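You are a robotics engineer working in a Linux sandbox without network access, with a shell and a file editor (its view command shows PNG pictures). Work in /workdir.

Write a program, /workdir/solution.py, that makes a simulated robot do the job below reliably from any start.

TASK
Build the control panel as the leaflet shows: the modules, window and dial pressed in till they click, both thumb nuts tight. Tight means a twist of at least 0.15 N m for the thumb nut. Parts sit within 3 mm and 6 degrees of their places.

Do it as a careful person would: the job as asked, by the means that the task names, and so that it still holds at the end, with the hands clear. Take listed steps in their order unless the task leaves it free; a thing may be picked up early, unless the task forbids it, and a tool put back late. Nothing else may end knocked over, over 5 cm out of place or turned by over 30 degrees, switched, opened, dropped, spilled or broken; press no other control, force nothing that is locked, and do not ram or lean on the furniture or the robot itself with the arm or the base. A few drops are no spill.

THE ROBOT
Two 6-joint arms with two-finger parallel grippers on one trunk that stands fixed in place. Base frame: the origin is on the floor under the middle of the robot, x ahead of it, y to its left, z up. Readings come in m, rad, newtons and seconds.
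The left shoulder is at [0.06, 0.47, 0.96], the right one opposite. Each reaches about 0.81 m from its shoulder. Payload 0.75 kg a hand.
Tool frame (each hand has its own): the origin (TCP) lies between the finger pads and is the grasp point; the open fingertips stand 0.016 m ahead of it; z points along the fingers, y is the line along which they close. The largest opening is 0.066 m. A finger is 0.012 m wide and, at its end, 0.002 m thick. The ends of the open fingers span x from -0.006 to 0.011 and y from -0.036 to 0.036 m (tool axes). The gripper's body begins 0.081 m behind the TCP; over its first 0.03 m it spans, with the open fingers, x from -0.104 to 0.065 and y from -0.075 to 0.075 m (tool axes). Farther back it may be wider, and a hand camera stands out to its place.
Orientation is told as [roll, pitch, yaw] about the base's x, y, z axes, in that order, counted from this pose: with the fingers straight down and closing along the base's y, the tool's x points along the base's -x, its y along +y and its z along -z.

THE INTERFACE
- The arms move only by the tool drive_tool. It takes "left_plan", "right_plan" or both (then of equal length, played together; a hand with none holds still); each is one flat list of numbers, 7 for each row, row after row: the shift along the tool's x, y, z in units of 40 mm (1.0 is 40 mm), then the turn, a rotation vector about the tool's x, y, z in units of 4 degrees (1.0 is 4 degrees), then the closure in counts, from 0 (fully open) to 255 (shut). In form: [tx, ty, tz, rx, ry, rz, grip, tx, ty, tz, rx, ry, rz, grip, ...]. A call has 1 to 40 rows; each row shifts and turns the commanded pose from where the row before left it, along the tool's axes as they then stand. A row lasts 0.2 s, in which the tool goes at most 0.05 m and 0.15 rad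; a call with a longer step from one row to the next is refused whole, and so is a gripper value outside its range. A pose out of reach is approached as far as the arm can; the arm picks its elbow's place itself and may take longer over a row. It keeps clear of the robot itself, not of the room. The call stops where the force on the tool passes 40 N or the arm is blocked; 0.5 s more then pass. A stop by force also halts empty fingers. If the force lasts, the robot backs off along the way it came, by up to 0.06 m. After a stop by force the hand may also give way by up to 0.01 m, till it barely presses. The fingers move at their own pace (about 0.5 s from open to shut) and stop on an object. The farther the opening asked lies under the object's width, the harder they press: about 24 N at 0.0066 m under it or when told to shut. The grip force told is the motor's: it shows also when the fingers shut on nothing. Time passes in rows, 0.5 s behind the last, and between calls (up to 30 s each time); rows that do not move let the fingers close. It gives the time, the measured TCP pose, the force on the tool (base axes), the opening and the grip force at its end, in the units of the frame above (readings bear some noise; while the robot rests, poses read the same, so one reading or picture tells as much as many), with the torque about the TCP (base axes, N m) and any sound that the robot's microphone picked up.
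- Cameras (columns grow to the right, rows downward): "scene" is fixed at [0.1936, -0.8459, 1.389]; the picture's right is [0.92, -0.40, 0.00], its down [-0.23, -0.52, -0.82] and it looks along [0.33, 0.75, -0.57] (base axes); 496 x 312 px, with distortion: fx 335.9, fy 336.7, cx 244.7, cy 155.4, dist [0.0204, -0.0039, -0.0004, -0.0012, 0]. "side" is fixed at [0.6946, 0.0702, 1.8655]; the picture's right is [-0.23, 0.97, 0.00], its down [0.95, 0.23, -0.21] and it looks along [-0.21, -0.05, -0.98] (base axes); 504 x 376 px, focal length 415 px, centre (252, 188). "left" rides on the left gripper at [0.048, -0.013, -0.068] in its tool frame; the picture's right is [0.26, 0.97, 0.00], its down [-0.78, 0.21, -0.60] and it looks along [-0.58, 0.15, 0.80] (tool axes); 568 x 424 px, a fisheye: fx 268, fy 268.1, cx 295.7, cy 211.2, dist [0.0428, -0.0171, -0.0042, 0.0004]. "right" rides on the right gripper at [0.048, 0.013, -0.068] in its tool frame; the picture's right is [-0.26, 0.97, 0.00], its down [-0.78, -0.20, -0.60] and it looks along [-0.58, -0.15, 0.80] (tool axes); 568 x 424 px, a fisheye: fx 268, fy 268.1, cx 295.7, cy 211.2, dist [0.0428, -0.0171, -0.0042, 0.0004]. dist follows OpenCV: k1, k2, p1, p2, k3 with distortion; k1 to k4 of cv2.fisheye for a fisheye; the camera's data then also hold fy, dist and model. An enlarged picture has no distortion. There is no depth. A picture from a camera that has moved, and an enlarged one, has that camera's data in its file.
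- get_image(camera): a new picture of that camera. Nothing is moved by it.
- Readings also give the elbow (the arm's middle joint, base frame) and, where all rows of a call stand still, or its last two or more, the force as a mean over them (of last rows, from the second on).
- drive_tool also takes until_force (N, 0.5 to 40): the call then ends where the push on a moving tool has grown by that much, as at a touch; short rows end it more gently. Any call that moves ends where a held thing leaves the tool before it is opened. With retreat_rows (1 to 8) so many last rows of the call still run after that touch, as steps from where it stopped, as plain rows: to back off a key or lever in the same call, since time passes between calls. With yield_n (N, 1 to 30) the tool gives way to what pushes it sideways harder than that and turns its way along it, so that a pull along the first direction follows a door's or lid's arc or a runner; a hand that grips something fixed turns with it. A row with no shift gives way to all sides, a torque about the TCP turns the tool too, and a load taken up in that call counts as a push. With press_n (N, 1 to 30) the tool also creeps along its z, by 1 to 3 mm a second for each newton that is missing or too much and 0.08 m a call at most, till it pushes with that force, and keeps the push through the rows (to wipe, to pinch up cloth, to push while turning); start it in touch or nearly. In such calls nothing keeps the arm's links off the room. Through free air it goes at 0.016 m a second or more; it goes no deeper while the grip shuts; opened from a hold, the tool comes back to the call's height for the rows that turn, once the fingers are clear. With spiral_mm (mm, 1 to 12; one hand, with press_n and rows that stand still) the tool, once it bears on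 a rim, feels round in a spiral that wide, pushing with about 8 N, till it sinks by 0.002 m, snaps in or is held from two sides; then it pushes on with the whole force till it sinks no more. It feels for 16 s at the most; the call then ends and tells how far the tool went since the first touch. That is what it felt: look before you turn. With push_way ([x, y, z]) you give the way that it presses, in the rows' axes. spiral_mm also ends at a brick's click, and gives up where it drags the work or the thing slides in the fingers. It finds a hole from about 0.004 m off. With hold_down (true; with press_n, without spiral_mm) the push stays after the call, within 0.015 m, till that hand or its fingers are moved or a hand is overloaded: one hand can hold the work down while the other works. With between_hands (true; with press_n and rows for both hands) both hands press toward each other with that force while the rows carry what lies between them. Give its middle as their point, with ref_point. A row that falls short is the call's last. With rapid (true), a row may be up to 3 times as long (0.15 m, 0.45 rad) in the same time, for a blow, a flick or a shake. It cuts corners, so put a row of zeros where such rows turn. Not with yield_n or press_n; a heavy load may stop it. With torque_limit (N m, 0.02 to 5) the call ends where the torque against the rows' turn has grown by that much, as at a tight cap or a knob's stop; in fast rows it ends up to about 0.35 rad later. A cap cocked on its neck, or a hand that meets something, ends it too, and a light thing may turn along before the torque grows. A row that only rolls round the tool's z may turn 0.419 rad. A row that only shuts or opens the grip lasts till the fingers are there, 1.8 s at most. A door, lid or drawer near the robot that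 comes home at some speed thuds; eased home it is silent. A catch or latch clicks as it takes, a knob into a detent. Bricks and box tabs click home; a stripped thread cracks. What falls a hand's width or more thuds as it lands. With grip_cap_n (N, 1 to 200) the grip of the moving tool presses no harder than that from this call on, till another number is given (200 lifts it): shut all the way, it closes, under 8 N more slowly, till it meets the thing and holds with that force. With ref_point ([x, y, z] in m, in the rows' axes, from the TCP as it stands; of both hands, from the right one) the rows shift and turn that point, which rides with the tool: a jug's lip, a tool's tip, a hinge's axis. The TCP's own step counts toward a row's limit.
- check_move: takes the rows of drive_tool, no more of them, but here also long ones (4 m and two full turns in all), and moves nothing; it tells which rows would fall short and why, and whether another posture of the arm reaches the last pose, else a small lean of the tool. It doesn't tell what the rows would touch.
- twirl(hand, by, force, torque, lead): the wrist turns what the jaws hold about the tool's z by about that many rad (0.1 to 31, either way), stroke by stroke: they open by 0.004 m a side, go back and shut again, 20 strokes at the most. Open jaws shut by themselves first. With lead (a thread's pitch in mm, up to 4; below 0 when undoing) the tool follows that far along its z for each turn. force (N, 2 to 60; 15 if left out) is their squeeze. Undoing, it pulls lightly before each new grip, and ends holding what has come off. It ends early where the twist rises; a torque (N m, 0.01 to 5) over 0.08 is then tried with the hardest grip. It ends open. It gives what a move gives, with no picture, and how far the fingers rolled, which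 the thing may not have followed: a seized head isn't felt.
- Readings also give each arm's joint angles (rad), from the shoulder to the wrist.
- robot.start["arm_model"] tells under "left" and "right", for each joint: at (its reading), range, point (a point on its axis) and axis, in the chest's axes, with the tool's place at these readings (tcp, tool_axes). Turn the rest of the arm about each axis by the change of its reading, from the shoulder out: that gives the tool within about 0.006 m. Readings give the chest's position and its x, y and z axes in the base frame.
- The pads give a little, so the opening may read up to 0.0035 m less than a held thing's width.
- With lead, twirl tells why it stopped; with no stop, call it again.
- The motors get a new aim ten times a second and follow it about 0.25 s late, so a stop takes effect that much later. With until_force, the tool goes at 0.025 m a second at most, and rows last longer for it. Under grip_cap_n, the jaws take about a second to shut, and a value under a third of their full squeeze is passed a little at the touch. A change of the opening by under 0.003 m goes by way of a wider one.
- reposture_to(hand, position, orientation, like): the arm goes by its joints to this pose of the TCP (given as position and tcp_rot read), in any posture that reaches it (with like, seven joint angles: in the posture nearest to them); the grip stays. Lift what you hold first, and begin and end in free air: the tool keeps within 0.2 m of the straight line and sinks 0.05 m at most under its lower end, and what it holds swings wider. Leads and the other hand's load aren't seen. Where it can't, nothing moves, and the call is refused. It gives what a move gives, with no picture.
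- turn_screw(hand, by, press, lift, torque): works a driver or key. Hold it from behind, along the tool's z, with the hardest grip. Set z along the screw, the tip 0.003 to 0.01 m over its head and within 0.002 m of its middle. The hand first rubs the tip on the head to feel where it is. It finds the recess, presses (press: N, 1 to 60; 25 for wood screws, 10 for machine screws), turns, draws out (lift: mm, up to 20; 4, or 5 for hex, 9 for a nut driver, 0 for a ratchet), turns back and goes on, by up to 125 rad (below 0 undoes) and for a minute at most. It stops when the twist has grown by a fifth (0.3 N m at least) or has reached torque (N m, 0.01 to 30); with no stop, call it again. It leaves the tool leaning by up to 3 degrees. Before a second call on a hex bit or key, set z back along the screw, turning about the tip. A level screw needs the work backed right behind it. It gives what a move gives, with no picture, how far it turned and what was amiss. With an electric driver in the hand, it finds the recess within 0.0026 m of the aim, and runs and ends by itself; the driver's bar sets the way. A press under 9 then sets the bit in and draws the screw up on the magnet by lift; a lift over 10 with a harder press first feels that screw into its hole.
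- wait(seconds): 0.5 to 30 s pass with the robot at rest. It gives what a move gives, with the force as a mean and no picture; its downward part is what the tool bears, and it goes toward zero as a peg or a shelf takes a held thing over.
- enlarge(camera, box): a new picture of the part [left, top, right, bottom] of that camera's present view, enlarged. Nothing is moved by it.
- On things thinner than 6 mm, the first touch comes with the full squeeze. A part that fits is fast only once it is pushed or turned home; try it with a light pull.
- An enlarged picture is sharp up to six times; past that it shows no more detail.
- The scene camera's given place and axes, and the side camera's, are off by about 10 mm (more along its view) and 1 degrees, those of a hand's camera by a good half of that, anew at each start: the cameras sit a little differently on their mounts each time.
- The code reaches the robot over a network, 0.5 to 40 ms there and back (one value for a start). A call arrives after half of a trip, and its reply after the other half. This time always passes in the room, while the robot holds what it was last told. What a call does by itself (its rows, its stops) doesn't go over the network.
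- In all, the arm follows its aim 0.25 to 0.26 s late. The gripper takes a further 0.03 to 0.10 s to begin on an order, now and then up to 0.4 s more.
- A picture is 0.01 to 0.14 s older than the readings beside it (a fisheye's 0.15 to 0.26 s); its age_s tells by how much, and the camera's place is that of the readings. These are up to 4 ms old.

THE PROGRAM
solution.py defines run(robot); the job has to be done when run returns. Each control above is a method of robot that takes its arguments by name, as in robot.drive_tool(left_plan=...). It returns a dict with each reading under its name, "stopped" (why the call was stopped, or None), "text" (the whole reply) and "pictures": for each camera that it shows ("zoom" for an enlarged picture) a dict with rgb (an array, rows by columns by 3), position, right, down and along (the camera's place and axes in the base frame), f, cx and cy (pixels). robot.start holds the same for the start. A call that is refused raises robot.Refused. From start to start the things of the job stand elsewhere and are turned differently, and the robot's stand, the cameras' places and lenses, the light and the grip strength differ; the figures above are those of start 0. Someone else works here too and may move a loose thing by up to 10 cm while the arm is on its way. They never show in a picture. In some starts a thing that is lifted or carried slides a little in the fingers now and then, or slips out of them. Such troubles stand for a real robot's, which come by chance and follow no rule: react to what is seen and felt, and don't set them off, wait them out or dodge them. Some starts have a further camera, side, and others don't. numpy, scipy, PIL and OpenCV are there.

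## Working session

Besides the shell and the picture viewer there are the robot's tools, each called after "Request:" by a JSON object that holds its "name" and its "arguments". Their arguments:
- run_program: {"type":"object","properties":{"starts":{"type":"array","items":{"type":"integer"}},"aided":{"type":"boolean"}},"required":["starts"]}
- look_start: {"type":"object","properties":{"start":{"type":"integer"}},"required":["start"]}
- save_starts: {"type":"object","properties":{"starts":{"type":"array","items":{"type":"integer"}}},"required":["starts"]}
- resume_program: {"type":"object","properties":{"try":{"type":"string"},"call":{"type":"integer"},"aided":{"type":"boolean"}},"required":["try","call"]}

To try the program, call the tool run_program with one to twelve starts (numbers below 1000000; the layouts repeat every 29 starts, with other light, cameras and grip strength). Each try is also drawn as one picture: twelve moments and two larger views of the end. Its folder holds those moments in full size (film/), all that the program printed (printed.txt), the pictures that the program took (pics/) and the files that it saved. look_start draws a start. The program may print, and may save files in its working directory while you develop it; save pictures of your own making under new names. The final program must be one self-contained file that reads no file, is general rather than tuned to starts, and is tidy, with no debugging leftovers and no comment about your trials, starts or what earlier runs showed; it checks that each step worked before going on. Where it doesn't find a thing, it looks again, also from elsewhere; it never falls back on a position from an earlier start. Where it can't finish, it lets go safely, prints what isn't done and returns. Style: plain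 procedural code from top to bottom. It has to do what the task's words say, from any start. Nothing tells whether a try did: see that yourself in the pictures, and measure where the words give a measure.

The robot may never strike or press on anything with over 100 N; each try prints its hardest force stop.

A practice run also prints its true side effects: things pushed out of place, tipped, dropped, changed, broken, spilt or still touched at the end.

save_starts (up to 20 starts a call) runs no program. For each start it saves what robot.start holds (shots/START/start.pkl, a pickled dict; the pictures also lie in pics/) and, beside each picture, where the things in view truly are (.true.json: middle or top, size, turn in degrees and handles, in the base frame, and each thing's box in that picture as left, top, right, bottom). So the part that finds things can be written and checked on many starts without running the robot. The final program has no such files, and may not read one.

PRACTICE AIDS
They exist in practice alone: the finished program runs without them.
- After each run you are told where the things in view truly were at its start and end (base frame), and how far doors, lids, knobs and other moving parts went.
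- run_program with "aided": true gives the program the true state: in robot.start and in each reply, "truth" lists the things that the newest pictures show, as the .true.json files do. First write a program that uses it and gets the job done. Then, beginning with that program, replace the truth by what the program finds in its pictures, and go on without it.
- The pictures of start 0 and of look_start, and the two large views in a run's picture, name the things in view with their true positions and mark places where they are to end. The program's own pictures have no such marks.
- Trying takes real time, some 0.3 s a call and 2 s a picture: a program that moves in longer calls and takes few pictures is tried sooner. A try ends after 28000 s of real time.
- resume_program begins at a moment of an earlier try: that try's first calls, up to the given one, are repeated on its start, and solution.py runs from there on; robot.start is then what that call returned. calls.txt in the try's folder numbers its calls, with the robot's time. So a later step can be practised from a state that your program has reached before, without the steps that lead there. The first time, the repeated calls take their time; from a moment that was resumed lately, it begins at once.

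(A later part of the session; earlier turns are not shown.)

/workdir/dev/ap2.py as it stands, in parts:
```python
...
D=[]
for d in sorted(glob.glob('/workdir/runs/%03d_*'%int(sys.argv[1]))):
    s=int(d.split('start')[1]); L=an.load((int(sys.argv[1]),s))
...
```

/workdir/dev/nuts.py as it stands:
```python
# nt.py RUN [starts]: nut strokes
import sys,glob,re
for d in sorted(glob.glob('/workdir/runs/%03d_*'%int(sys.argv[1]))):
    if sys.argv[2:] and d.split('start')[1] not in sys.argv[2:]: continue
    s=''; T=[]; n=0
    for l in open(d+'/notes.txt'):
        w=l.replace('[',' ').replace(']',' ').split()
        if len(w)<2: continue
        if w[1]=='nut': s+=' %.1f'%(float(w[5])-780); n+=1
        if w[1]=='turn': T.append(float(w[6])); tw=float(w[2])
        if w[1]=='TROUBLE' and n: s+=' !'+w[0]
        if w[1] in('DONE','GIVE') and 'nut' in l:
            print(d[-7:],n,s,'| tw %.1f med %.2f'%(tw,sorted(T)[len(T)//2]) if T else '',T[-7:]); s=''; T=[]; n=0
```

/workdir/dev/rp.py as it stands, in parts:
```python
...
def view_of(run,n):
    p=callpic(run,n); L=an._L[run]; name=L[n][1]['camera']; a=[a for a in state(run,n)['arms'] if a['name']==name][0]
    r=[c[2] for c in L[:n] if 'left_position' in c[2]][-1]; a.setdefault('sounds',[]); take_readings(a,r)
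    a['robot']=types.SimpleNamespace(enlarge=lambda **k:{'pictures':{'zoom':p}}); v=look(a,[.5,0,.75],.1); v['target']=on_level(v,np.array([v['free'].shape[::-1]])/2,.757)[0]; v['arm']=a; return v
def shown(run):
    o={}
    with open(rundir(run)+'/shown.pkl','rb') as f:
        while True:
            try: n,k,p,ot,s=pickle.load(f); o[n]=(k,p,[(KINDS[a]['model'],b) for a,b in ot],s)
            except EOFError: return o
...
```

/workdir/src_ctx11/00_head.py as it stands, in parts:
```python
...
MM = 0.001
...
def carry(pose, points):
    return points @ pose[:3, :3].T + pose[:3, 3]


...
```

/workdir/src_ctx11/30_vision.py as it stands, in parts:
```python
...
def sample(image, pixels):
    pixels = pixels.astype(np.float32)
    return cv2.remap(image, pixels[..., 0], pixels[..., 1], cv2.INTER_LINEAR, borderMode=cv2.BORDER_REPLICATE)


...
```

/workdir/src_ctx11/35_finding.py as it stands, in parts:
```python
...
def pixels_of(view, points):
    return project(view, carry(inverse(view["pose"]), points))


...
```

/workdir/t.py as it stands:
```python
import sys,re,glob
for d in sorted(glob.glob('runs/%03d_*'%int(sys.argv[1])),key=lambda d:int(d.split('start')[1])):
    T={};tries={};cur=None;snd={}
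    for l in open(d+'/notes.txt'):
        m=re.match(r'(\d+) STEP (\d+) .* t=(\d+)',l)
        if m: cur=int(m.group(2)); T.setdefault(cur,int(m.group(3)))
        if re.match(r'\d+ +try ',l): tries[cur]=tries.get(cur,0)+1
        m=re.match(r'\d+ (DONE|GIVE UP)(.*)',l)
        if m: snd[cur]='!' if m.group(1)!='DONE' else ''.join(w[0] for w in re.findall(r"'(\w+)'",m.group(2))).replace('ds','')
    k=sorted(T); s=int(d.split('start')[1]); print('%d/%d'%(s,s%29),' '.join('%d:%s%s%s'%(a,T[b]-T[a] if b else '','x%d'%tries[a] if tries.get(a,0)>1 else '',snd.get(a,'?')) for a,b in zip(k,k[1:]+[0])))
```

```bash
cd /workdir; python3 t.py 35 | cut -c1-260; grep -hE "TROUBLE|GIVE" runs/035_*/notes.txt | cut -d' ' -f2- | sort | uniq -c | sort -rn; grep -E "DONE (dial|window)" runs/035_*/notes.txt | cut -c10-; python3 dev/nuts.py 35 | cut -c1-200
```

```text
121/5 0:73 1:29 2:61 3:38 4:54 5:40 6:26 7:37 8:45 9:72 10:61 11:65 12:72 13:44 14:54 15:213 16:178 17:101 18:x2
122/6 0:41 1:40 2:59 3:32 4:58 5:164x4ps 6:44 7:32 8:58 9:67 10:76 11:65 12:71 13:32 14:61 15:215 16:204 17:85 18:
123/7 0:102x2 1:63 2:64 3:39 4:60 5:35 6:27 7:30 8:63 9:72 10:61 11:64 12:67 13:35 14:56 15:254 16:215 17:82 18:
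124/8 0:58 1:80 2:68 3:37 4:64 5:49 6:30 7:48 8:35 9:58 10:72 11:70 12:68 13:36 14:49 15:256 16:215 17:55 18:
125/9 0:147x2 1:46 2:59 3:32 4:119 5:57ps 6:38 7:40 8:62 9:77 10:68 11:66 12:63 13:48ps 14:62 15:268 16:202 17:83 18:
128/12 0:58 1:114 2:77 3:27 4:85 5:99 6:37 7:32 8:32 9:43 10:62 11:60 12:71 13:95x4 14:50 15:235 16:186 17:70 18:x2
131/15 0:58 1:35 2:66 3:48 4:63 5:104 6:35 7:43 8:77 9:62 10:70 11:62 12:65 13:36 14:60 15:257 16:214 17:77 18:x4psps
134/18 0:44 1:60 2:59 3:42 4:32 5:99 6:26 7:34 8:56 9:63 10:63 11:62 12:69 13:36 14:116 15:310x4 16:227 17:77 18:
135/19 0:71 1:85 2:67 3:37 4:63 5:35 6:35 7:42 8:39 9:66 10:64 11:72 12:61 13:34 14:51 15:230 16:219 17:66 18:x7ps
138/22 0:122x2 1:45 2:68 3:106 4:85x2 5:61 6:37 7:48 8:62 9:64 10:61 11:33 12:36 13:60 14:45 15:208 16:188 17:65 18:x5
139/23 0:70 1:114 2:68 3:65 4:61 5:336x13 6:52 7:39 8:47 9:64 10:65 11:75 12:66 13:75x4 14:49 15:265 16:196 17:81 18:
143/27 0:58 1:108 2:63 3:37 4:61 5:53 6:57 7:56 8:46 9:79 10:67 11:68 12:59 13:42 14:57 15:231 16:214 17:75 18:
      4 TROUBLE there is no way to grip the relay
      2 TROUBLE the selector switch isn't where it was
      1 TROUBLE the relay doesn't go into its seat
      1 TROUBLE the coding plug isn't where it was
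      1 TROUBLE the buzzer isn't where it was
      1 TROUBLE stopped in row 4 (right hand): the held thing left the tool; the commanded pose is now the measured one
start121/notes.txt:1114 DONE dial ['due', 'snap']
start121/notes.txt:1169 DONE window ['due', 'snap']
start122/notes.txt:1198 DONE dial ['due', 'snap']
start122/notes.txt:1225 DONE window ['due', 'snap']
start123/notes.txt:1244 DONE dial ['due', 'snap']
start123/notes.txt:1273 DONE window ['due', 'snap']
start124/notes.txt:1192 DONE dial ['due', 'snap']
start124/notes.txt:1224 DONE window ['due', 'snap']
start125/notes.txt:1337 DONE dial ['due', 'snap']
start125/notes.txt:1402 DONE window ['due', 'snap']
start128/notes.txt:1242 DONE dial ['due', 'snap']
start128/notes.txt:1281 DONE window ['due', 'snap']
start131/notes.txt:1246 DONE dial ['due', 'snap']
start131/notes.txt:1365 DONE window ['due', 'snap', 'pop', 'snap', 'pop', 'snap']
start134/notes.txt:1293 DONE dial ['due', 'snap']
start134/notes.txt:1373 DONE window ['due', 'snap']
start135/notes.txt:1150 DONE dial ['due', 'snap']
start135/notes.txt:1277 DONE window ['due', 'snap', 'pop', 'snap']
start138/notes.txt:1194 DONE dial ['due', 'snap']
start138/notes.txt:1299 DONE window ['due', 'snap']
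start139/notes.txt:1534 DONE dial ['due', 'snap']
start139/notes.txt:1622 DONE window ['due', 'snap']
start143/notes.txt:1252 DONE dial ['due', 'snap']
start143/notes.txt:1283 DONE window ['due', 'snap']
tart121 7  6.6 6.0 5.1 4.1 3.4 2.3 1.6 | tw -2.4 med 0.10 [0.12, 0.14, 0.15, 0.2, 0.31, 0.32, 0.33]
tart121 7  5.7 4.7 3.9 3.0 2.1 1.3 0.5 | tw -2.6 med 0.11 [0.1, 0.15, 0.16, 0.24, 0.33, 0.32, 0.43]
tart122 7  6.9 6.2 5.2 4.3 3.5 2.6 1.6 | tw -2.4 med 0.12 [0.1, 0.15, 0.16, 0.21, 0.42, 0.4, 0.38]
tart122 8  7.1 6.5 5.4 4.6 3.6 3.0 1.9 1.4 | tw 2.7 med 0.12 [0.24, 0.21, 0.18, 0.12, 0.07, 0.07, 0.37]
tart123 8  4.6 4.0 3.1 2.2 1.6 0.5 -0.5 -1.2 | tw 2.3 med 0.10 [0.22, 0.23, 0.13, 0.11, 0.11, 0.19, 0.43]
tart123 7  5.0 3.7 2.9 2.3 1.1 0.6 0.1 | tw -2.8 med 0.16 [0.16, 0.21, 0.22, 0.23, 0.38, 0.41, 0.44]
tart124 7  3.7 2.8 2.0 1.1 0.4 -0.6 -1.6 | tw -2.8 med 0.14 [0.17, 0.24, 0.17, 0.19, 0.34, 0.4, 0.45]
tart124 7  3.4 2.2 1.5 0.8 -0.3 -1.2 -2.0 | tw -2.5 med 0.14 [0.2, 0.22, 0.2, 0.2, 0.35, 0.45, 0.45]
tart125 10  6.5 5.6 4.9 3.7 3.1 2.1 1.1 0.6 0.6 0.5 | tw 2.2 med 0.14 [0.18, 0.15, 0.19, 0.16, 0.13, 0.19, 0.35]
tart125 8  5.8 4.9 4.2 3.0 2.4 1.5 0.8 -0.1 | tw 2.3 med 0.15 [0.25, 0.24, 0.13, 0.1, 0.29, 0.38, 0.32]
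tart128 7  6.7 5.9 5.0 4.2 3.4 2.4 1.7 | tw -2.6 med 0.12 [0.11, 0.12, 0.15, 0.23, 0.35, 0.33, 0.42]
tart128 7  7.2 6.3 5.6 4.2 3.7 2.7 2.0 | tw -2.7 med 0.12 [0.22, 0.14, 0.29, 0.23, 0.38, 0.41, 0.42]
tart131 8  8.1 7.1 5.6 5.2 4.2 3.4 2.8 1.8 | tw 2.7 med 0.12 [0.28, 0.19, 0.12, 0.1, 0.22, 0.24, 0.34]
tart131 8  7.1 7.0 6.1 5.0 3.9 3.0 2.6 1.6 | tw 2.6 med 0.14 [0.32, 0.29, 0.12, 0.15, 0.09, 0.49, 0.44]
tart134 8  7.0 6.0 4.9 4.2 3.5 2.7 1.9 1.0 | tw 2.0 med 0.14 [0.31, 0.31, 0.27, 0.17, 0.13, 0.2, 0.38]
tart134 8  7.5 7.2 6.3 5.6 4.5 3.7 2.9 2.0 | tw 2.5 med 0.15 [0.16, 0.17, 0.09, 0.1, 0.36, 0.39, 0.46]
tart135 7  8.2 7.8 6.5 5.9 4.7 3.8 3.0 | tw -2.4 med 0.14 [0.24, 0.23, 0.3, 0.32, 0.41, 0.42, 0.5]
tart135 7  8.1 7.0 6.1 5.3 4.3 3.5 2.6 | tw -2.7 med 0.12 [0.19, 0.11, 0.14, 0.3, 0.29, 0.45, 0.49]
tart138 7  3.5 2.5 1.9 0.9 0.3 -0.7 -1.6 | tw -2.7 med 0.13 [0.26, 0.21, 0.09, 0.29, 0.34, 0.37, 0.41]
tart138 7  5.1 4.2 3.1 2.0 1.4 0.4 -0.6 | tw -2.8 med 0.13 [0.18, 0.16, 0.18, 0.24, 0.44, 0.48, 0.31]
tart139 7  10.6 11.0 9.9 9.2 8.1 7.2 6.4 | tw -1.8 med 0.16 [0.17, 0.17, 0.16, 0.28, 0.39, 0.37, 0.42]
tart139 7  12.1 10.9 10.0 9.1 8.3 7.2 6.5 | tw -1.3 med 0.12 [0.12, 0.14, 0.21, 0.25, 0.36, 0.37, 0.4]
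tart143 7  8.6 7.4 6.8 6.1 5.1 3.9 2.9 | tw -2.6 med 0.15 [0.13, 0.18, 0.12, 0.3, 0.46, 0.49, 0.5]
tart143 8  8.7 8.1 7.1 6.1 5.4 4.4 3.5 2.9 | tw 2.5 med 0.12 [0.15, 0.06, 0.21, 0.27, 0.39, 0.42, 0.35]
```

```bash
cd /workdir; cp solution.py solution_035.py; rm -rf src_035; cp -r src src_035; ls runs/035_start121/film; cat runs/035_start121/printed.txt | head
```

```text
00_0s.png
01_44s.png
02_96s.png
03_165s.png
04_228s.png
05_356s.png
06_498s.png
07_757s.png
08_887s.png
09_1043s.png
10_1285s.png
11_1492s.png
```

View /workdir/runs/035_start131/film.png

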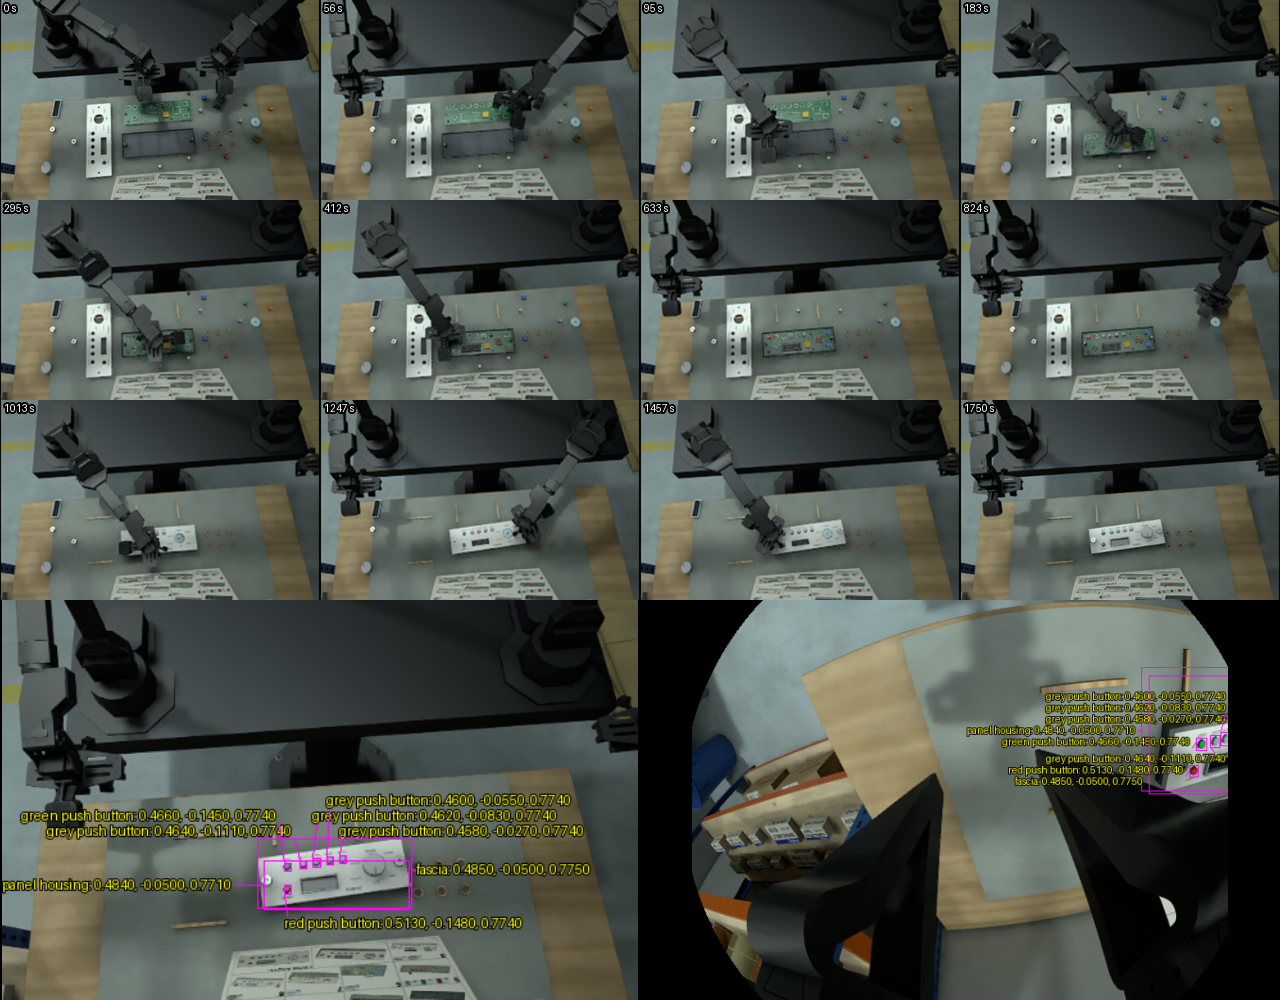

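```bash
cd /workdir; for d in runs/035_*; do echo -n "${d:9} "; awk '/STEP 17/{f=1} /DONE dial/{f=0} f' $d/notes.txt | grep -E "seated|tap|heard" | sed 's/  */ /g' | tr '\n' '|' | cut -c1-200; echo; done; cat dev/rp.py; cat tmp/d4.py
```

```text
start121 1088 seated? [ 0.8 1.3 -0.3] [7. 1.6 0.6]|1088 tap dial 0.29|1112 TEXT heard: snap|

start122 1186 seated? [-0.8 -0.3 1.9] [0.2 0.8 1.5]|1186 tap dial 0.17|1196 TEXT heard: snap|

start123 1232 seated? [-0.9 0. 2.1] [0.1 0.2 0.7]|1232 tap dial 0.15|1242 TEXT heard: snap|

start124 1178 seated? [0.9 0.7 1.4] [0.7 0.4 0.4]|1178 tap dial 0.16|1190 TEXT heard: snap|

start125 1322 seated? [-0.5 0.4 0.9] [0.4 0.6 0.6]|1322 tap dial 0.16|1335 TEXT heard: snap|

start128 1223 seated? [-0.3 -2.1 1.5] [0.6 0.7 2.6]|1223 tap dial 0.00|1240 TEXT heard: snap|

start131 1224 seated? [-0.8 -2.1 1.4] [6.6 0.6 0.4]|1224 tap dial 0.31|1244 TEXT heard: snap|

start134 1280 seated? [ 1.1 -0.7 0.7] [0.8 0.8 0.5]|1280 tap dial 0.13|1291 TEXT heard: snap|

start135 1134 seated? [-0.4 -0.2 1. ] [0.7 0. 1.6]|1134 tap dial 0.18|1148 TEXT heard: snap|

start138 1179 seated? [ 0.8 -0.9 1.1] [7.5 0.1 0. ]|1179 tap dial 0.04|1192 TEXT heard: snap|

start139 1521 seated? [0.9 0.1 0.3] [0.4 0.3 0.1]|1521 tap dial 0.52|1532 TEXT heard: snap|

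start143 1240 seated? [-0.2 0.5 0.6] [1.5 0.5 1.8]|1240 tap dial 0.14|1250 TEXT heard: snap|

# replay helpers: from rp import * ; view(run,n), state(run,n), draw(), sheet()
import sys; sys.path.insert(0,'/workdir/dev')
import an,glob,pickle,types
from an import callpic,rundir,load
globals().update(an.lib()); U=np.repeat([MM,DEG],3); np.set_printoptions(precision=1,suppress=True,linewidth=200)
G=fit.__globals__; G['note']=lambda *a:None; G['show']=lambda *a:None; G['U']=U
def state(run,n):
    fs=sorted(glob.glob(rundir(run)+'/state*.pkl')); f=([fs[0]]+[f for f in fs if int(f[-8:-4])<=n])[-1]; b=pickle.load(open(f,'rb'))
    b['things']=[dict(KINDS[t['name']],**t) for t in b['things']]; return b
def full(b):
    K=b['station']; F=b['fixtures']=ground(K,MAP_SPOTS).astype(np.float32); stamp(F,STATION,K); stamp(F,LEAFLET,K@LEAFLET_STAND); return b
def view_of(run,n):
    p=callpic(run,n); L=an._L[run]; name=L[n][1]['camera']; a=[a for a in state(run,n)['arms'] if a['name']==name][0]
    r=[c[2] for c in L[:n] if 'left_position' in c[2]][-1]; a.setdefault('sounds',[]); take_readings(a,r)
    a['robot']=types.SimpleNamespace(enlarge=lambda **k:{'pictures':{'zoom':p}}); v=look(a,[.5,0,.75],.1); v['target']=on_level(v,np.array([v['free'].shape[::-1]])/2,.757)[0]; v['arm']=a; return v
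def shown(run):
    o={}
    with open(rundir(run)+'/shown.pkl','rb') as f:
        while True:
            try: n,k,p,ot,s=pickle.load(f); o[n]=(k,p,[(KINDS[a]['model'],b) for a,b in ot],s)
            except EOFError: return o
IM=[]
def draw(v,model,pose,text='',others=(),crop=100):
    im=(255*(np.clip(v['smooth'],0,255)/255)**.7).astype(np.uint8)[...,::-1].copy()
    if model:
        for u in outline(v,model,pose,others,limit=900)['pixels']: cv2.circle(im,tuple(int(x) for x in np.round(u*16)),12,(255,0,255),-1,cv2.LINE_AA,4)
    h,w=im.shape[:2]; i,j=h*(100-crop)//200,w*(100-crop)//200; IM.append((im[i:h-i,j:w-j],text))
def sheet(S=230):
    ims=[]
    for im,t in IM:
        k=S/max(im.shape[:2]); im=cv2.resize(im,(int(im.shape[1]*k),int(im.shape[0]*k)),interpolation=cv2.INTER_AREA); cv2.putText(im,t,(2,12),0,.45,(0,255,255),1); ims.append(np.pad(im,((0,S-im.shape[0]),(0,S-im.shape[1]),(0,0))))
    c=min(len(ims),1400//S); ims+=[ims[0]*0]*(-len(ims)%c); cv2.imwrite('/workdir/tmp/a.png',np.vstack([np.hstack(ims[i:i+c]) for i in range(0,len(ims),c)]))
import sys,time; sys.path.insert(0,'dev')
from rp import *
for s in (58,62,68,72,75,79,89,91,103,107,111,115):
  run=(34,s); o=[]
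  for n,(k,p,ot,sc) in shown(run).items():
    if k==['dial'] and sc>.55:
        q=with_mark(view_of(run,n),p); o.append('%.1f'%(yaw_of(inverse(p)@q)/DEG))
  print(s,*o)
```

```bash
cd /workdir; cat src/50_looking.py src/60_knowing.py
```

```text
# ---------------------------------------------------------------- looking with the hands

REACH = 0.585


def finger_shape(gap):
    """The fingers' outline as the hand's own camera sees it."""
    rows = []
    for side in (-1, 1):
        corner = on_finger(FINGER, side, gap)
        for i, j, outward, face, count in ((0, 4, -X, -side * Y, 24), (0, 1, Z, -side * Y, 10), (2, 6, side * Y, X, 24)):
            for point in np.linspace(corner[i], corner[j], 2 * count + 1)[1::2]:
                rows.append([*point, *unit(corner[j] - corner[i]), *outward, *face, 0, -1, 1])
    return {"edges": np.array(rows), "solids": []}


def picture_pose(picture):
    axes = np.transpose([picture["right"], picture["down"], picture["along"]])
    return frame(turn(turn_vector(axes)), picture["position"])


def camera_mount(arm, errors):
    return nudged(arm["mount"], errors[6:])


def look(arm, points, margin=0.0):
    """An enlarged picture of the points, and of margin metres round them, ready for fitting."""
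    lens = arm["lens"]
    mount = camera_mount(arm, arm["errors"])
    seen = carry(inverse(tool_pose(arm) @ mount), np.atleast_2d(points))
    angle = np.arctan2(np.linalg.norm(seen[:, :2], axis=1), seen[:, 2])[:, None].clip(0, 1.2)
    radius = lens["f"] * angle * np.polyval([*lens["dist"][::-1], 1], angle ** 2)
    pixels = [lens["cx"], lens["cy"]] + radius * unit(seen[:, :2])
    border = lens["f"] * np.arctan(margin / np.linalg.norm(seen, axis=1, keepdims=True))
    height, width = lens["rgb"].shape[:2]
    low = np.clip((pixels - border).min(0), [50, 0], [width - 110, height - 80])
    high = np.clip((pixels + border).max(0), low + 80, [width - 30, height])
    picture = arm["robot"].enlarge(camera=arm["name"], box=[float(v) for v in (*low, *high)])["pictures"]["zoom"]
    view = dict(make_view(picture, tool_pose(arm) @ mount), target=np.atleast_2d(points).mean(0), white=arm["white"])
    covered = np.zeros(view["free"].shape, np.uint8)
    for side in (-1, 1):
        for piece in (FINGER, KNUCKLE):
            corners = project(view, carry(inverse(mount), on_finger(piece, side, arm["gap"])))
            cv2.fillConvexPoly(covered, cv2.convexHull(corners.clip(-2e4, 2e4).astype(np.int32)), 1)
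    view["free"] = cv2.distanceTransform(1 - covered, cv2.DIST_L2, 3) > 2 + 0.006 * view["f"]
    return view


def stretch(arm, poses):
    """How far the wrist lies from the shoulder."""
    return np.linalg.norm(poses[..., :3, 3] - TOOL_LENGTH * poses[..., :3, 2] - arm["shoulder"], axis=-1)


def viewpoint(arm, target, distance, twist=0.0, lean=-12.0, roll=0.0, slant=20.0):
    """A pose in reach from which the camera sees the target, slant degrees off the fingers' direction.

    The tool leans outward by lean degrees, or by more where the target is too far for that.
    """
    eye = camera_mount(arm, arm["errors"])[:3, 3]
    spot = eye + distance * (np.cos(slant * DEG) * Z - np.sin(slant * DEG) * unit(eye * [1, 1, 0]))
    outward = unit((target - arm["shoulder"]) * [1, 1, 0])
    for lean in np.arange(lean, 60, 2):
        leaning = (lean * np.cross(-Z, outward) + roll * outward) * DEG
        pose = posed(arm, target, leaning, twist * DEG)
        pose = shifted(pose, target - carry(pose, spot))
        if stretch(arm, pose) < REACH - 0.015:
            break
    return pose


def park(arm):
    """Takes the arm up and aside, clear of the other one."""
    pose = tool_pose(arm)
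    wrist = carry(pose, -TOOL_LENGTH * Z) - arm["shoulder"]
    raised = unit(wrist * [1, 1, 0]) * min(np.linalg.norm(wrist[:2]), 0.53) + max(wrist[2], 0.13) * Z
    home = posed(arm, arm["shoulder"] + [0.28, 0, 0.02], np.zeros(3), 0.0)
    if np.linalg.norm(difference(home, pose)[:3]) > 0.04:
        move(arm, shifted(pose, raised - wrist), home)


# ---------------------------------------------------------------- calibration

BENCH_GUESS = 0.75
# Views of the board: distance, twist, lean, roll, slant.
CALIBRATION_VIEWS = [(0.24, 0, -10, 0, 20), (0.22, 35, 5, 8, 20), (0.20, 80, -5, 18, 22), (0.21, 135, 22, 0, 18),
                     (0.18, 45, 22, -14, 12), (0.21, -25, -12, -16, 22), (0.20, -85, 12, 0, 20)]


def green_patch(view):
    """Poses at which the largest green patch of the picture could be the board."""
    red, green, blue = np.log(view["smooth"] + 6).transpose(2, 0, 1)
    lit = green > np.median(green)
    patch = (green - red > np.median((green - red)[lit]) + 0.2) & (green - blue > np.median((green - blue)[lit]) + 0.1)
    labels, count = ndimage.label(ndimage.binary_closing(ndimage.binary_opening(patch), iterations=4))
    if not count:
        return []
    pixels = np.argwhere(labels == 1 + np.argmax(np.bincount(labels.ravel())[1:]))[:, ::-1]
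    middle, sides, angle = cv2.minAreaRect(on_level(view, pixels, BENCH_GUESS + 0.01)[:, :2].astype(np.float32))
    yaw = angle * DEG + (np.pi / 2 if sides[1] > sides[0] else 0)
    eye = view["pose"][:3, 3]
    return [frame(turn(Z * (yaw + half)), eye + scale * ([*middle, BENCH_GUESS + 0.01] - eye))
            for scale in (1, 0.296 / max(*sides, 0.15)) for half in (0, np.pi)]


def calibrate(arms, sightings, board):
    """The joints' zero errors, the cameras' mounting errors and the board's pose that explain the sightings."""
    scale = np.r_[np.tile(np.r_[np.array([2, 1, 1, 3, 3, 3]) * DEG, [6 * MM] * 3, [0.7 * DEG] * 3], len(arms)),
                  [50 * MM] * 3, 2 * DEG, 2 * DEG, 20 * DEG]
    level = frame(turn(Z * yaw_of(board)), board[:3, 3])

    def misfits(x):
        x = x * scale
        result = []
        for k, angles, seen, weights in sightings:
            errors = x[12 * k:12 * k + 12]
            camera = camera_mount(arms[k], errors)
            if angles is not None:
                camera = inverse(nudged(level, x[-6:])) @ chain(arms[k], angles + errors[:6])[0] @ camera
            misfit = weights @ difference(camera @ seen, np.eye(4))
            result.append(misfit / (1 + misfit @ misfit / 25) ** 0.25)
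        return np.r_[np.concatenate(result), x / scale]

    start = np.r_[np.concatenate([arm["errors"] for arm in arms]), difference(board, level)]
    x = least_squares(misfits, start / scale, max_nfev=8).x * scale
    for k, arm in enumerate(arms):
        arm["errors"] = x[12 * k:12 * k + 12]
    return nudged(level, x[-6:])


def sighting(view, found, noise):
    """A fitted pose in the camera's frame, and weights for its misfit in the thing's own axes."""
    axes = np.kron(np.eye(2), found["pose"][:3, :3])
    doubt = np.linalg.inv(axes.T @ found["information"] @ axes + np.eye(6)) + noise
    return inverse(view["pose"]) @ found["pose"], np.linalg.cholesky(np.linalg.inv(doubt)).T


def sight_fingers(arm, views):
    """Sightings of the fingers in (view, gap) pairs, at the one place that suits all the views best."""
    pairs = [(dict(view, pose=arm["mount"], free=np.ones_like(view["free"]), maps={}), finger_shape(gap)) for view, gap in views]
    guesses = [seek(*pair, np.eye(4), shift, 0, tilt=0.7)["pose"] for pair in pairs for shift in (8, 16)]
    fits = max(([fit(*pair, guess, spread(2, 0.5), reach=6) for pair in pairs] for guess in guesses),
               key=lambda fits: sum(found["share"] for found in fits))
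    note(" fingers", np.array([10 * found["share"] for found in fits]))
    return [sighting(view, found, spread(0.15, 0.1)) for (view, _), found in zip(pairs, fits) if found["share"] > 0.7]


def find_board(arm):
    for aside in (0.0, 0.2, -0.2):
        target = np.array([0.45, aside, BENCH_GUESS])
        move(arm, viewpoint(arm, target, 0.34, twist=np.sign(arm["shoulder"][1]) * 45), rest=2)
        guesses = green_patch(look(arm, target, 0.4))
        if guesses:
            view = look(arm, carry(guesses[0], BOARD["corners"]), 0.03)
            found = max((seek(view, BOARD, guess, 25, 4) for guess in guesses), key=lambda f: f["share"])
            if found["share"] > 0.55:
                return found["pose"]
    raise RuntimeError("the circuit board isn't found")


def calibrate_arms(arms):
    """Each hand looks at the board and at its own fingers from several sides. Gives the board's pose."""
    sightings = []
    for arm in arms[::-1]:
        park(arm)
    for k, arm in enumerate(arms):
        park(arms[1 - k])
        side = np.sign(arm["shoulder"][1])
        expected = find_board(arm)
        board = board if k else expected
        good, views = 0, []
        for n, (distance, twist, lean, roll, slant) in enumerate(CALIBRATION_VIEWS):
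            arm["grip"] = 90 * (n % 2)
            target = expected[:3, 3] + side * 0.05 * Y
            move(arm, viewpoint(arm, target, distance, side * twist, lean, side * roll, slant), rest=2)
            view = look(arm, [target, carry(tool_pose(arm), np.array([-0.06, 0, 0.12]))], 0.12)
            views.append((view, arm["gap"]))
            found = seek(view, BOARD, expected, *((20, 3) if good < 3 else (8, 0)))
            if found["share"] > 0.55:
                sightings.append((k, arm["angles"], *sighting(view, found, spread(0.5, 0.13))))
                expected = board = calibrate(arms, sightings, board)
                good += 1
        fingers = sight_fingers(arm, views)
        if good < 4 or not fingers:
            raise LookupError(f"the {arm['name']} hand doesn't see the circuit board and its fingers well enough")
        sightings += [(k, None, *seen) for seen in fingers]
        board = calibrate(arms, sightings, board)
    return board


# ---------------------------------------------------------------- keeping track of the things

def new_thing(name, pose=None):
    return dict(KINDS[name], name=name, pose=pose, seat=None, handled=False, failed=[])


def things_named(bench, name):
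    return [thing for thing in bench["things"] if thing["name"] == name]


def middle_of(thing):
    return carry(thing["pose"], thing["model"]["middle"])


def is_near(thing, point, distance):
    return thing["pose"] is not None and np.linalg.norm(middle_of(thing) - point) < distance


def is_large(thing):
    return thing["model"]["radius"] > 0.1


def neighbours(bench, thing, pose):
    """The things that may hide some of the thing at that pose."""
    return [(other["model"], other["pose"]) for other in bench["things"]
            if other is not thing and other["pose"] is not None
            and np.linalg.norm(other["pose"][:3, 3] - pose[:3, 3]) < thing["model"]["radius"] + other["model"]["radius"] + 0.04]


def nearest_arm(bench, point):
    return min(bench["arms"], key=lambda arm: np.linalg.norm(point - arm["shoulder"])
               + 0.3 * np.linalg.norm(point - tool_pose(arm)[:3, 3]))


def travel(bench, arm, pose):
    """Takes the tool and its load over all obstacles to the pose, or as near above it as there is room."""
    for other in bench["arms"]:
        if other is not arm:
            park(other)
    hold, start = bench["hold"], tool_pose(arm)
    points = np.vstack([hand_points(gap) for gap in (arm["gap"], FULL_GAP * (1 - arm["grip"] / 255))])
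    if hold:
        points = np.vstack([points, carry(inverse(hold["grip"]), hold["thing"]["model"]["skin"])])
    heights = widened(height_map(bench, [hold["thing"]] if hold else []), 15)
    heights = np.maximum(heights, bench["station"][2, 3] + 0.022)

    def least_height(tool):
        spots = carry(tool, points)
        return tool[2, 3] + (heights[cells(spots)] - spots[:, 2]).max()

    top = max(least_height(tool) for tool in between(arm, start, pose, 0.4)) + 0.018
    over = [shifted(tool, max(top - tool[2, 3], 0) * Z) for tool in (start, pose)]
    get_in_step(arm)
    move(arm, *over, pose, rest=2)
    if np.linalg.norm(difference(pose, tool_pose(arm))[:3]) > 8 * MM:
        note(" astray", difference(pose, tool_pose(arm)) / U)
        get_in_step(arm)
        move(arm, pose, rest=2)
    if hold:
        hold["thing"]["pose"] = tool_pose(arm) @ inverse(hold["grip"])


def look_at(bench, arm, target, distance, margin, twist=0.0, lean=-5.0, roll=0.0):
    """Takes an open hand's camera to about that distance from the target, and looks."""
    heights = widened(height_map(bench), 15)
    for distance in distance + np.arange(0, 0.1, 0.01):
        pose = viewpoint(arm, target, distance, twist, lean, roll, 17)
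        points = carry(pose, hand_points(FULL_GAP))
        if (points[:, 2] > heights[cells(points)] + 0.012).all():
            break
    set_gap(arm, FULL_GAP)
    travel(bench, arm, pose)
    return look(arm, target, margin)


def survey(bench, shift=0.0, twist=0.0, rows=(-0.13, 0.04)):
    """Pictures of the bench from above, apart from where the leaflet stands."""
    targets = [carry(bench["station"], np.array([x, y, 0]))
               for x in np.arange(-0.45, 0.5, 0.18) + shift for y in rows if y < 0.1 or abs(x) > 0.2]
    views = []
    for arm in bench["arms"][::-1]:
        for target in sorted((t for t in targets if t[1] * arm["shoulder"][1] > 0), key=lambda t: abs(t[1])):
            x, y, _ = target - arm["shoulder"]
            views.append(look_at(bench, arm, target, 0.29, 0.16, twist - np.arctan2(y, x) / DEG))
    return views


def is_taken(bench, thing, pose):
    """Whether something else is known to be where the thing is guessed to be."""
    middle = carry(pose, thing["model"]["middle"])
    x, y, _ = carry(inverse(bench["station"]), middle)
    behind = middle + 0.018 * bench["station"][:3, 1]
    if abs(x) > 0.57 or bench["fixtures"][cells(behind)] > bench["station"][2, 3] + 0.012:
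        return True
    if any(np.hypot(*(body["section"][0][:2] - [x, y])) < 11 * MM for body in STATION["solids"]):
        return True
    if any(name == thing["name"] and np.linalg.norm((spot - middle)[:2]) < 0.01 for name, spot in bench["mistakes"]):
        return True
    return not is_large(thing) and any(
        (np.abs(carry(inverse(other["pose"]), middle) - other["model"]["middle"]) < other["model"]["size"] / 2
         + 0.02 * np.abs(other["pose"][2, :3])).all()
        for other in bench["things"] if other["pose"] is not None and not (thing["handled"] and is_large(other)))


def search(bench, views, things):
    """Gives the things the most convincing poses that the views show for them.

    Where two kinds claim one place, the one that has less to fall back on gets it.
    """
    options = []
    for thing in things:
        thing["pose"] = None
    for name in dict.fromkeys(thing["name"] for thing in things):
        alike, guesses, found = [thing for thing in things if thing["name"] == name], [], []
        thing = max(alike, key=lambda thing: thing["handled"])
        for score, pose in scan([views] if is_large(thing) else [[view] for view in views], thing, bench["station"]):
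            known = any(np.linalg.norm(difference(pose, other)[:3]) < 8 * MM for _, other in guesses)
            if (len(guesses) < len(alike) + 7 and not known and not is_taken(bench, thing, pose)
                    and is_on_table(views, bench["station"], pose)):
                guesses.append((score, pose))
        for score, guess in guesses[:1 if is_large(thing) else None]:
            support, pose = (1, guess) if is_large(thing) else identify(views, thing, guess, neighbours(bench, thing, guess))
            if score + support > 1.45:
                found.append((score + support, pose))
        found.sort(key=lambda option: -option[0])
        middles = np.array([carry(pose, thing["model"]["middle"]) for _, pose in found])
        scores = [score for k, (score, _) in enumerate(found) if (np.linalg.norm(middles[:k] - middles[k], axis=1) > 0.014).all()]
        spare = (scores[len(alike):] + [1.45])[0]
        options += [(score + 0.5 * max(score - spare, 0) + 0.6 * (thing["model"]["radius"] > 0.02), score, alike, pose)
                    for score, pose in found]
    for _, score, alike, pose in sorted(options, key=lambda option: -option[0]):
        thing = next((thing for thing in alike if thing["pose"] is None and not is_taken(bench, thing, pose)), None)
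        if thing:
            thing["pose"] = pose
            note(" search", thing["name"], score, middle_of(thing) / MM)


def take_stock(robot):
    """Calibrates the arms, and finds the station and the things on it."""
    arms = [make_arm(robot, name) for name in ("right", "left")]
    board = calibrate_arms(arms)
    station = frame(turn(-Z * np.pi / 2), board[:3, 3] + [0.137, 0, -0.009])
    bench = {"arms": arms, "station": station, "hold": None, "mistakes": [], "sounds": [], "lane": [],
             "fixtures": np.full(MAP_SPOTS.shape[:2], station[2, 3], np.float32),
             "things": [new_thing("housing"), new_thing("circuit board", board)] + [new_thing(s[0]) for s in STEPS[1:]]}
    for arm in arms:
        arm["rack"], arm["sounds"] = station @ RACK_CORNER, bench["sounds"]
    views = survey(bench)
    station = bench["station"] = scan([views], KINDS["station"], station, np.arange(-110, -70, 0.5) * DEG)[0][1]
    bench["fixtures"] = ground(station, MAP_SPOTS).astype(np.float32)
    stamp(bench["fixtures"], STATION, station)
    stamp(bench["fixtures"], LEAFLET, station @ LEAFLET_STAND)
    x, y = np.mgrid[-0.44:0.44:0.01, -0.21:0.1:0.01].reshape(2, -1)
    mat = carry(station, np.c_[x, y, 0 * x][np.abs(x) > 0.16])
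    for arm in arms:
        arm["rack"] = station @ RACK_CORNER
        seen = [(view, pixels_of(view, mat)) for view in views if view["white"] is arm["white"]]
        colours = np.log(np.vstack([sample(v["smooth"], p[None])[0, in_sight(v, p)] for v, p in seen]) + 6)
        arm["white"][:] = np.median(colours - colours[:, 1:2], 0) + np.percentile(colours[:, 1], 70)
        note("arm", arm["errors"][:6] / DEG, arm["errors"][6:] / U, np.exp(arm["white"]))
    for large in (True, False):
        search(bench, views, [t for t in bench["things"] if t["pose"] is None and is_large(t) == large])
    return bench


def close_guesses(thing, pose, thorough):
    """The poses to try for a thing that lies about where the pose is."""
    model = thing["model"]
    if is_large(thing):
        tilts = (0, -3, 3, -6, 6, -10, 10)[:7 if thorough else 3]
        return [nudged(pose, np.r_[rise * MM * Z, pose[:3, :3] @ [2 * a, b, yaw] * DEG])
                for rise in (0, 7, -7) for a in tilts for b in tilts for yaw in (0, -1.5, 1.5)]
    spot, foot = carry(pose, model["middle"]), carry(pose, model["skin"])[:, 2].min()
    return [pose] + [resting(model, rotation, spot, foot) for rotation in orientations(thing, 15 if thorough else 90)]


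def tidied(thing, pose):
    """Of the poses that look alike, one with its top up, and if it is round, with its y level."""
    if thing["reversible"] and pose[2, 2] < 0:
        pose = reoriented(thing["model"], pose, pose[:3, :3] @ turn(np.pi * X))
    if len(thing["alike"]) >= 24:
        pose = pose @ frame(turn(Z * np.arctan2(pose[2, 1], pose[2, 0])))
    return pose


def with_dot(view, pose):
    """The buzzer's pose with its top at the end that has the light dot, and whether an end shows at all."""
    facing = unit(view["pose"][:3, 3] - pose[:3, 3]) @ pose[:3, 2]
    ends = [pose, reoriented(BUZZER, pose, pose[:3, :3] @ turn(np.pi * X))][::1 if facing > 0 else -1]
    ring = rim((np.array([0, 0, 1, 1]), True), 0.4)[0]
    spots = (np.array([0.6, 3.6])[:, None, None] * ring + 15 * Z) * MM
    dot, face = np.median(np.log(sample(view["smooth"], pixels_of(view, carry(ends[0], spots))).mean(2) + 6), axis=1)
    note(" dot", facing, dot - face)
    return ends[int(dot - face < 0.15)], abs(facing) > 0.3


def grounded(bench, view, thing, pose):
    """The pose slid along the line of sight so that the thing neither floats nor sinks into the bench."""
    skin = carry(pose, thing["model"]["skin"])
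    floating = (skin[:, 2] - widened(height_map(bench, [thing]), 6)[cells(skin)]).min() - 3 * MM
    sunk = ground(bench["station"], skin + 0.01 * unit(skin - pose[:3, 3])).min() - skin[:, 2].min() - 4 * MM
    sight = view["pose"][:3, 3] - pose[:3, 3]
    return shifted(pose, sight / sight[2] * (max(sunk, 0) - max(floating, 0)))


def examine(bench, thing):
    """Looks closely at where the thing should be, if need be from several sides. Tells whether it is there."""
    arm, pose, model, earlier = nearest_arm(bench, middle_of(thing)), thing["pose"], thing["model"], []
    for count, *angles in ((10, 0, 0, 0), (130, 70, 12, 9), (130, -70, 12, -9), (130, 0, 22, 0)):
        view = look_at(bench, arm, carry(pose, model["middle"]), 0.14 + 0.7 * model["radius"], model["radius"] + 0.022, *angles)
        others = neighbours(bench, thing, pose)
        score, found = recognise(view, thing, close_guesses(thing, pose, False), 12, others)
        if score < 0.75:
            other = recognise(view, thing, close_guesses(thing, pose, True), 15, others, count=count // (1 + 5 * is_large(thing)))
            score, found = other if other[0] > score + 0.06 else (score, found)
        found, top_known = with_dot(view, found) if model is BUZZER else (found, True)
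        found = tidied(thing, found if is_large(thing) else grounded(bench, view, thing, found))
        middle, axis = carry(found, model["middle"]), found[:3, 2]
        note(" examine", thing["name"], arm["name"], score, (middle - middle_of(thing)) / MM,
             "tilt", np.arccos(found[2, 2]) / DEG, "foot", (carry(found, model["skin"])[:, 2].min() - bench["station"][2, 3]) / MM)
        show(view, model, found, others, score)
        agreed = any(np.linalg.norm(middle - place) < 5 * MM and axis @ way > 0.98 for place, way in earlier)
        if score > 0.72 and axis[2] > 0.98 or score > (0.72 if is_large(thing) else 0.55) and agreed and top_known:
            thing["pose"] = found
            return True
        if score > 0.55:
            earlier += [(middle, axis), (middle, -axis)][:1 + (thing["reversible"] or not top_known)]
            pose = found
    return False


def find(bench, thing):
    """Makes sure of the thing's pose: looks where it was, then round there, then over the whole bench."""
    last = None if thing["pose"] is None else middle_of(thing)
    if last is not None and examine(bench, thing):
        return
    for attempt in range(last is None, 4):
        if attempt:
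            views = survey(bench, (-0.045, 0.045, 0)[attempt - 1], (-30, 30, 90)[attempt - 1], (-0.15, 0.02, 0.19))
        else:
            last[2] = bench["station"][2, 3]
            views = [look_at(bench, nearest_arm(bench, last), last, 0.27, 0.16, twist) for twist in (-45, 45)]
        bench["mistakes"] = []
        rivals = [other for other in bench["things"] if other["seat"] is None and not is_large(other)]
        for k in range(2):
            known = [(other, other["pose"]) for other in rivals if other is not thing]
            search(bench, views, rivals if attempt > 1 and not k and not is_large(thing) else [thing])
            for other, pose in known:
                if other["pose"] is None and pose is not None and not is_taken(bench, other, pose):
                    other["pose"] = pose
            if thing["pose"] is None:
                break
            if examine(bench, thing):
                return
            bench["mistakes"].append((thing["name"], middle_of(thing)))
    thing["pose"] = None
    raise LookupError(f"the {thing['name']} isn't found")


def place_panel(bench, pose):
    """Moves the housing and all that is fitted to it."""
    for thing in bench["things"]:
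        if thing["seat"] is not None:
            thing["pose"] = pose @ thing["seat"]


def panel_top(bench):
    """The uppermost large part of the panel."""
    return [thing for thing in bench["things"] if thing["seat"] is not None and is_large(thing)][-1]


def sight_panel(bench, view):
    """Brings the panel's pose up to date from a view. Tells whether the view shows it."""
    top = panel_top(bench)
    others = neighbours(bench, top, top["pose"])
    level = frame(turn(Z * yaw_of(top["pose"])), top["pose"][:3, 3])
    for shift, angle, needed in ((7, 1.5, 0.75), (24, 9, 0.55)):
        found = seek(view, top["model"], level, shift, angle, others, 0.3)
        note(" panel", found["share"], difference(found["pose"], level) / U)
        doubt = np.linalg.inv(found["information"] + np.linalg.inv(spread(10, [0.3, 0.3, 1])))
        if found["share"] > needed and np.trace(doubt[:3, :3]) < (1.5 * MM) ** 2 and found["pose"][2, 2] > 0.999:
            place_panel(bench, found["pose"] @ inverse(top["seat"]))
            show(view, top["model"], found["pose"], others, found["share"])
            return True
    show(view, top["model"], found["pose"], others, found["share"])
    return False


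def find_panel(bench):
    """Looks at the panel from above, and seeks it if it has been moved. Gives the view."""
    top = panel_top(bench)
    for twist in (0, 60, -60):
        view = look_at(bench, nearest_arm(bench, middle_of(top)), middle_of(top), 0.26, 0.2, twist)
        if sight_panel(bench, view):
            return view
        yaws = yaw_of(top["pose"]) + np.arange(-45, 45, 1.5) * DEG
        for score, pose in scan([[view]], top, shifted(bench["station"], top["seat"][2, 3] * Z), yaws)[:1]:
            if score > 0.6:
                place_panel(bench, pose @ inverse(top["seat"]))
    raise LookupError("the housing isn't found")


def find_front(bench):
    """Turns the housing's frame so that its front is the long wall with the light label."""
    housing = bench["things"][0]
    find(bench, housing)
    if housing["pose"][0, 1] < 0:
        housing["pose"] = housing["pose"] @ frame(turn(np.pi * Z))
    x, z = np.mgrid[-60:61:2, 6:15:2] * MM
    wall = carry(housing["pose"], np.dstack([x, 0 * x - 51 * MM, z]))
    view = look_at(bench, nearest_arm(bench, wall[30, 2]), wall[30, 2], 0.2, 0.08, lean=25)
    light = np.log(sample(view["smooth"], pixels_of(view, wall)).mean(2) + 6)
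    contrast = np.median(light[np.abs(x) < 0.024]) - np.median(light[np.abs(x) > 0.032])
    note(" label", contrast)
    housing["seat"] = np.eye(4)
    if contrast < 0.2:
        housing["pose"] = housing["pose"] @ frame(turn(np.pi * Z))
```

```bash
cd /workdir; cat > dev/endview.py <<'E'
# endview.py RUN : last view of the fascia, rectified at the dial's top -> tmp/a.png
import sys; sys.path.insert(0,'/workdir/dev')
from rp import *
R=int(sys.argv[1]); ims=[]
for d in sorted(glob.glob('/workdir/runs/%03d_*'%R)):
    run=(R,int(d.split('start')[1])); S=shown(run); best=None
    for n in sorted(S)[::-1][:14]:
        k,p,ot,sc=S[n]
        if k==['fascia'] and sc>.55:
            v=view_of(run,n)
            y,x=np.mgrid[60:-60:-.75,-165:165:.75]*MM
            im=sample(v['smooth'],pixels_of(v,carry(p,np.dstack([x,y,0*x+.0345]))))
            im=(255*(np.clip(im,0,255)/255)**.8).astype(np.uint8)[...,::-1].copy()
            cv2.line(im,(107,20),(107,45),(255,0,0),1); cv2.putText(im,'%d %d'%(run[1],n),(2,12),0,.45,(0,255,255),1); ims.append(im); break
ims+=[ims[0]*0]*(-len(ims)%3)
cv2.imwrite('/workdir/tmp/a.png',np.vstack([np.hstack(ims[i:i+3]) for i in range(0,len(ims),3)]))
E
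python3 dev/endview.py 35
```

```text
(no output)
```

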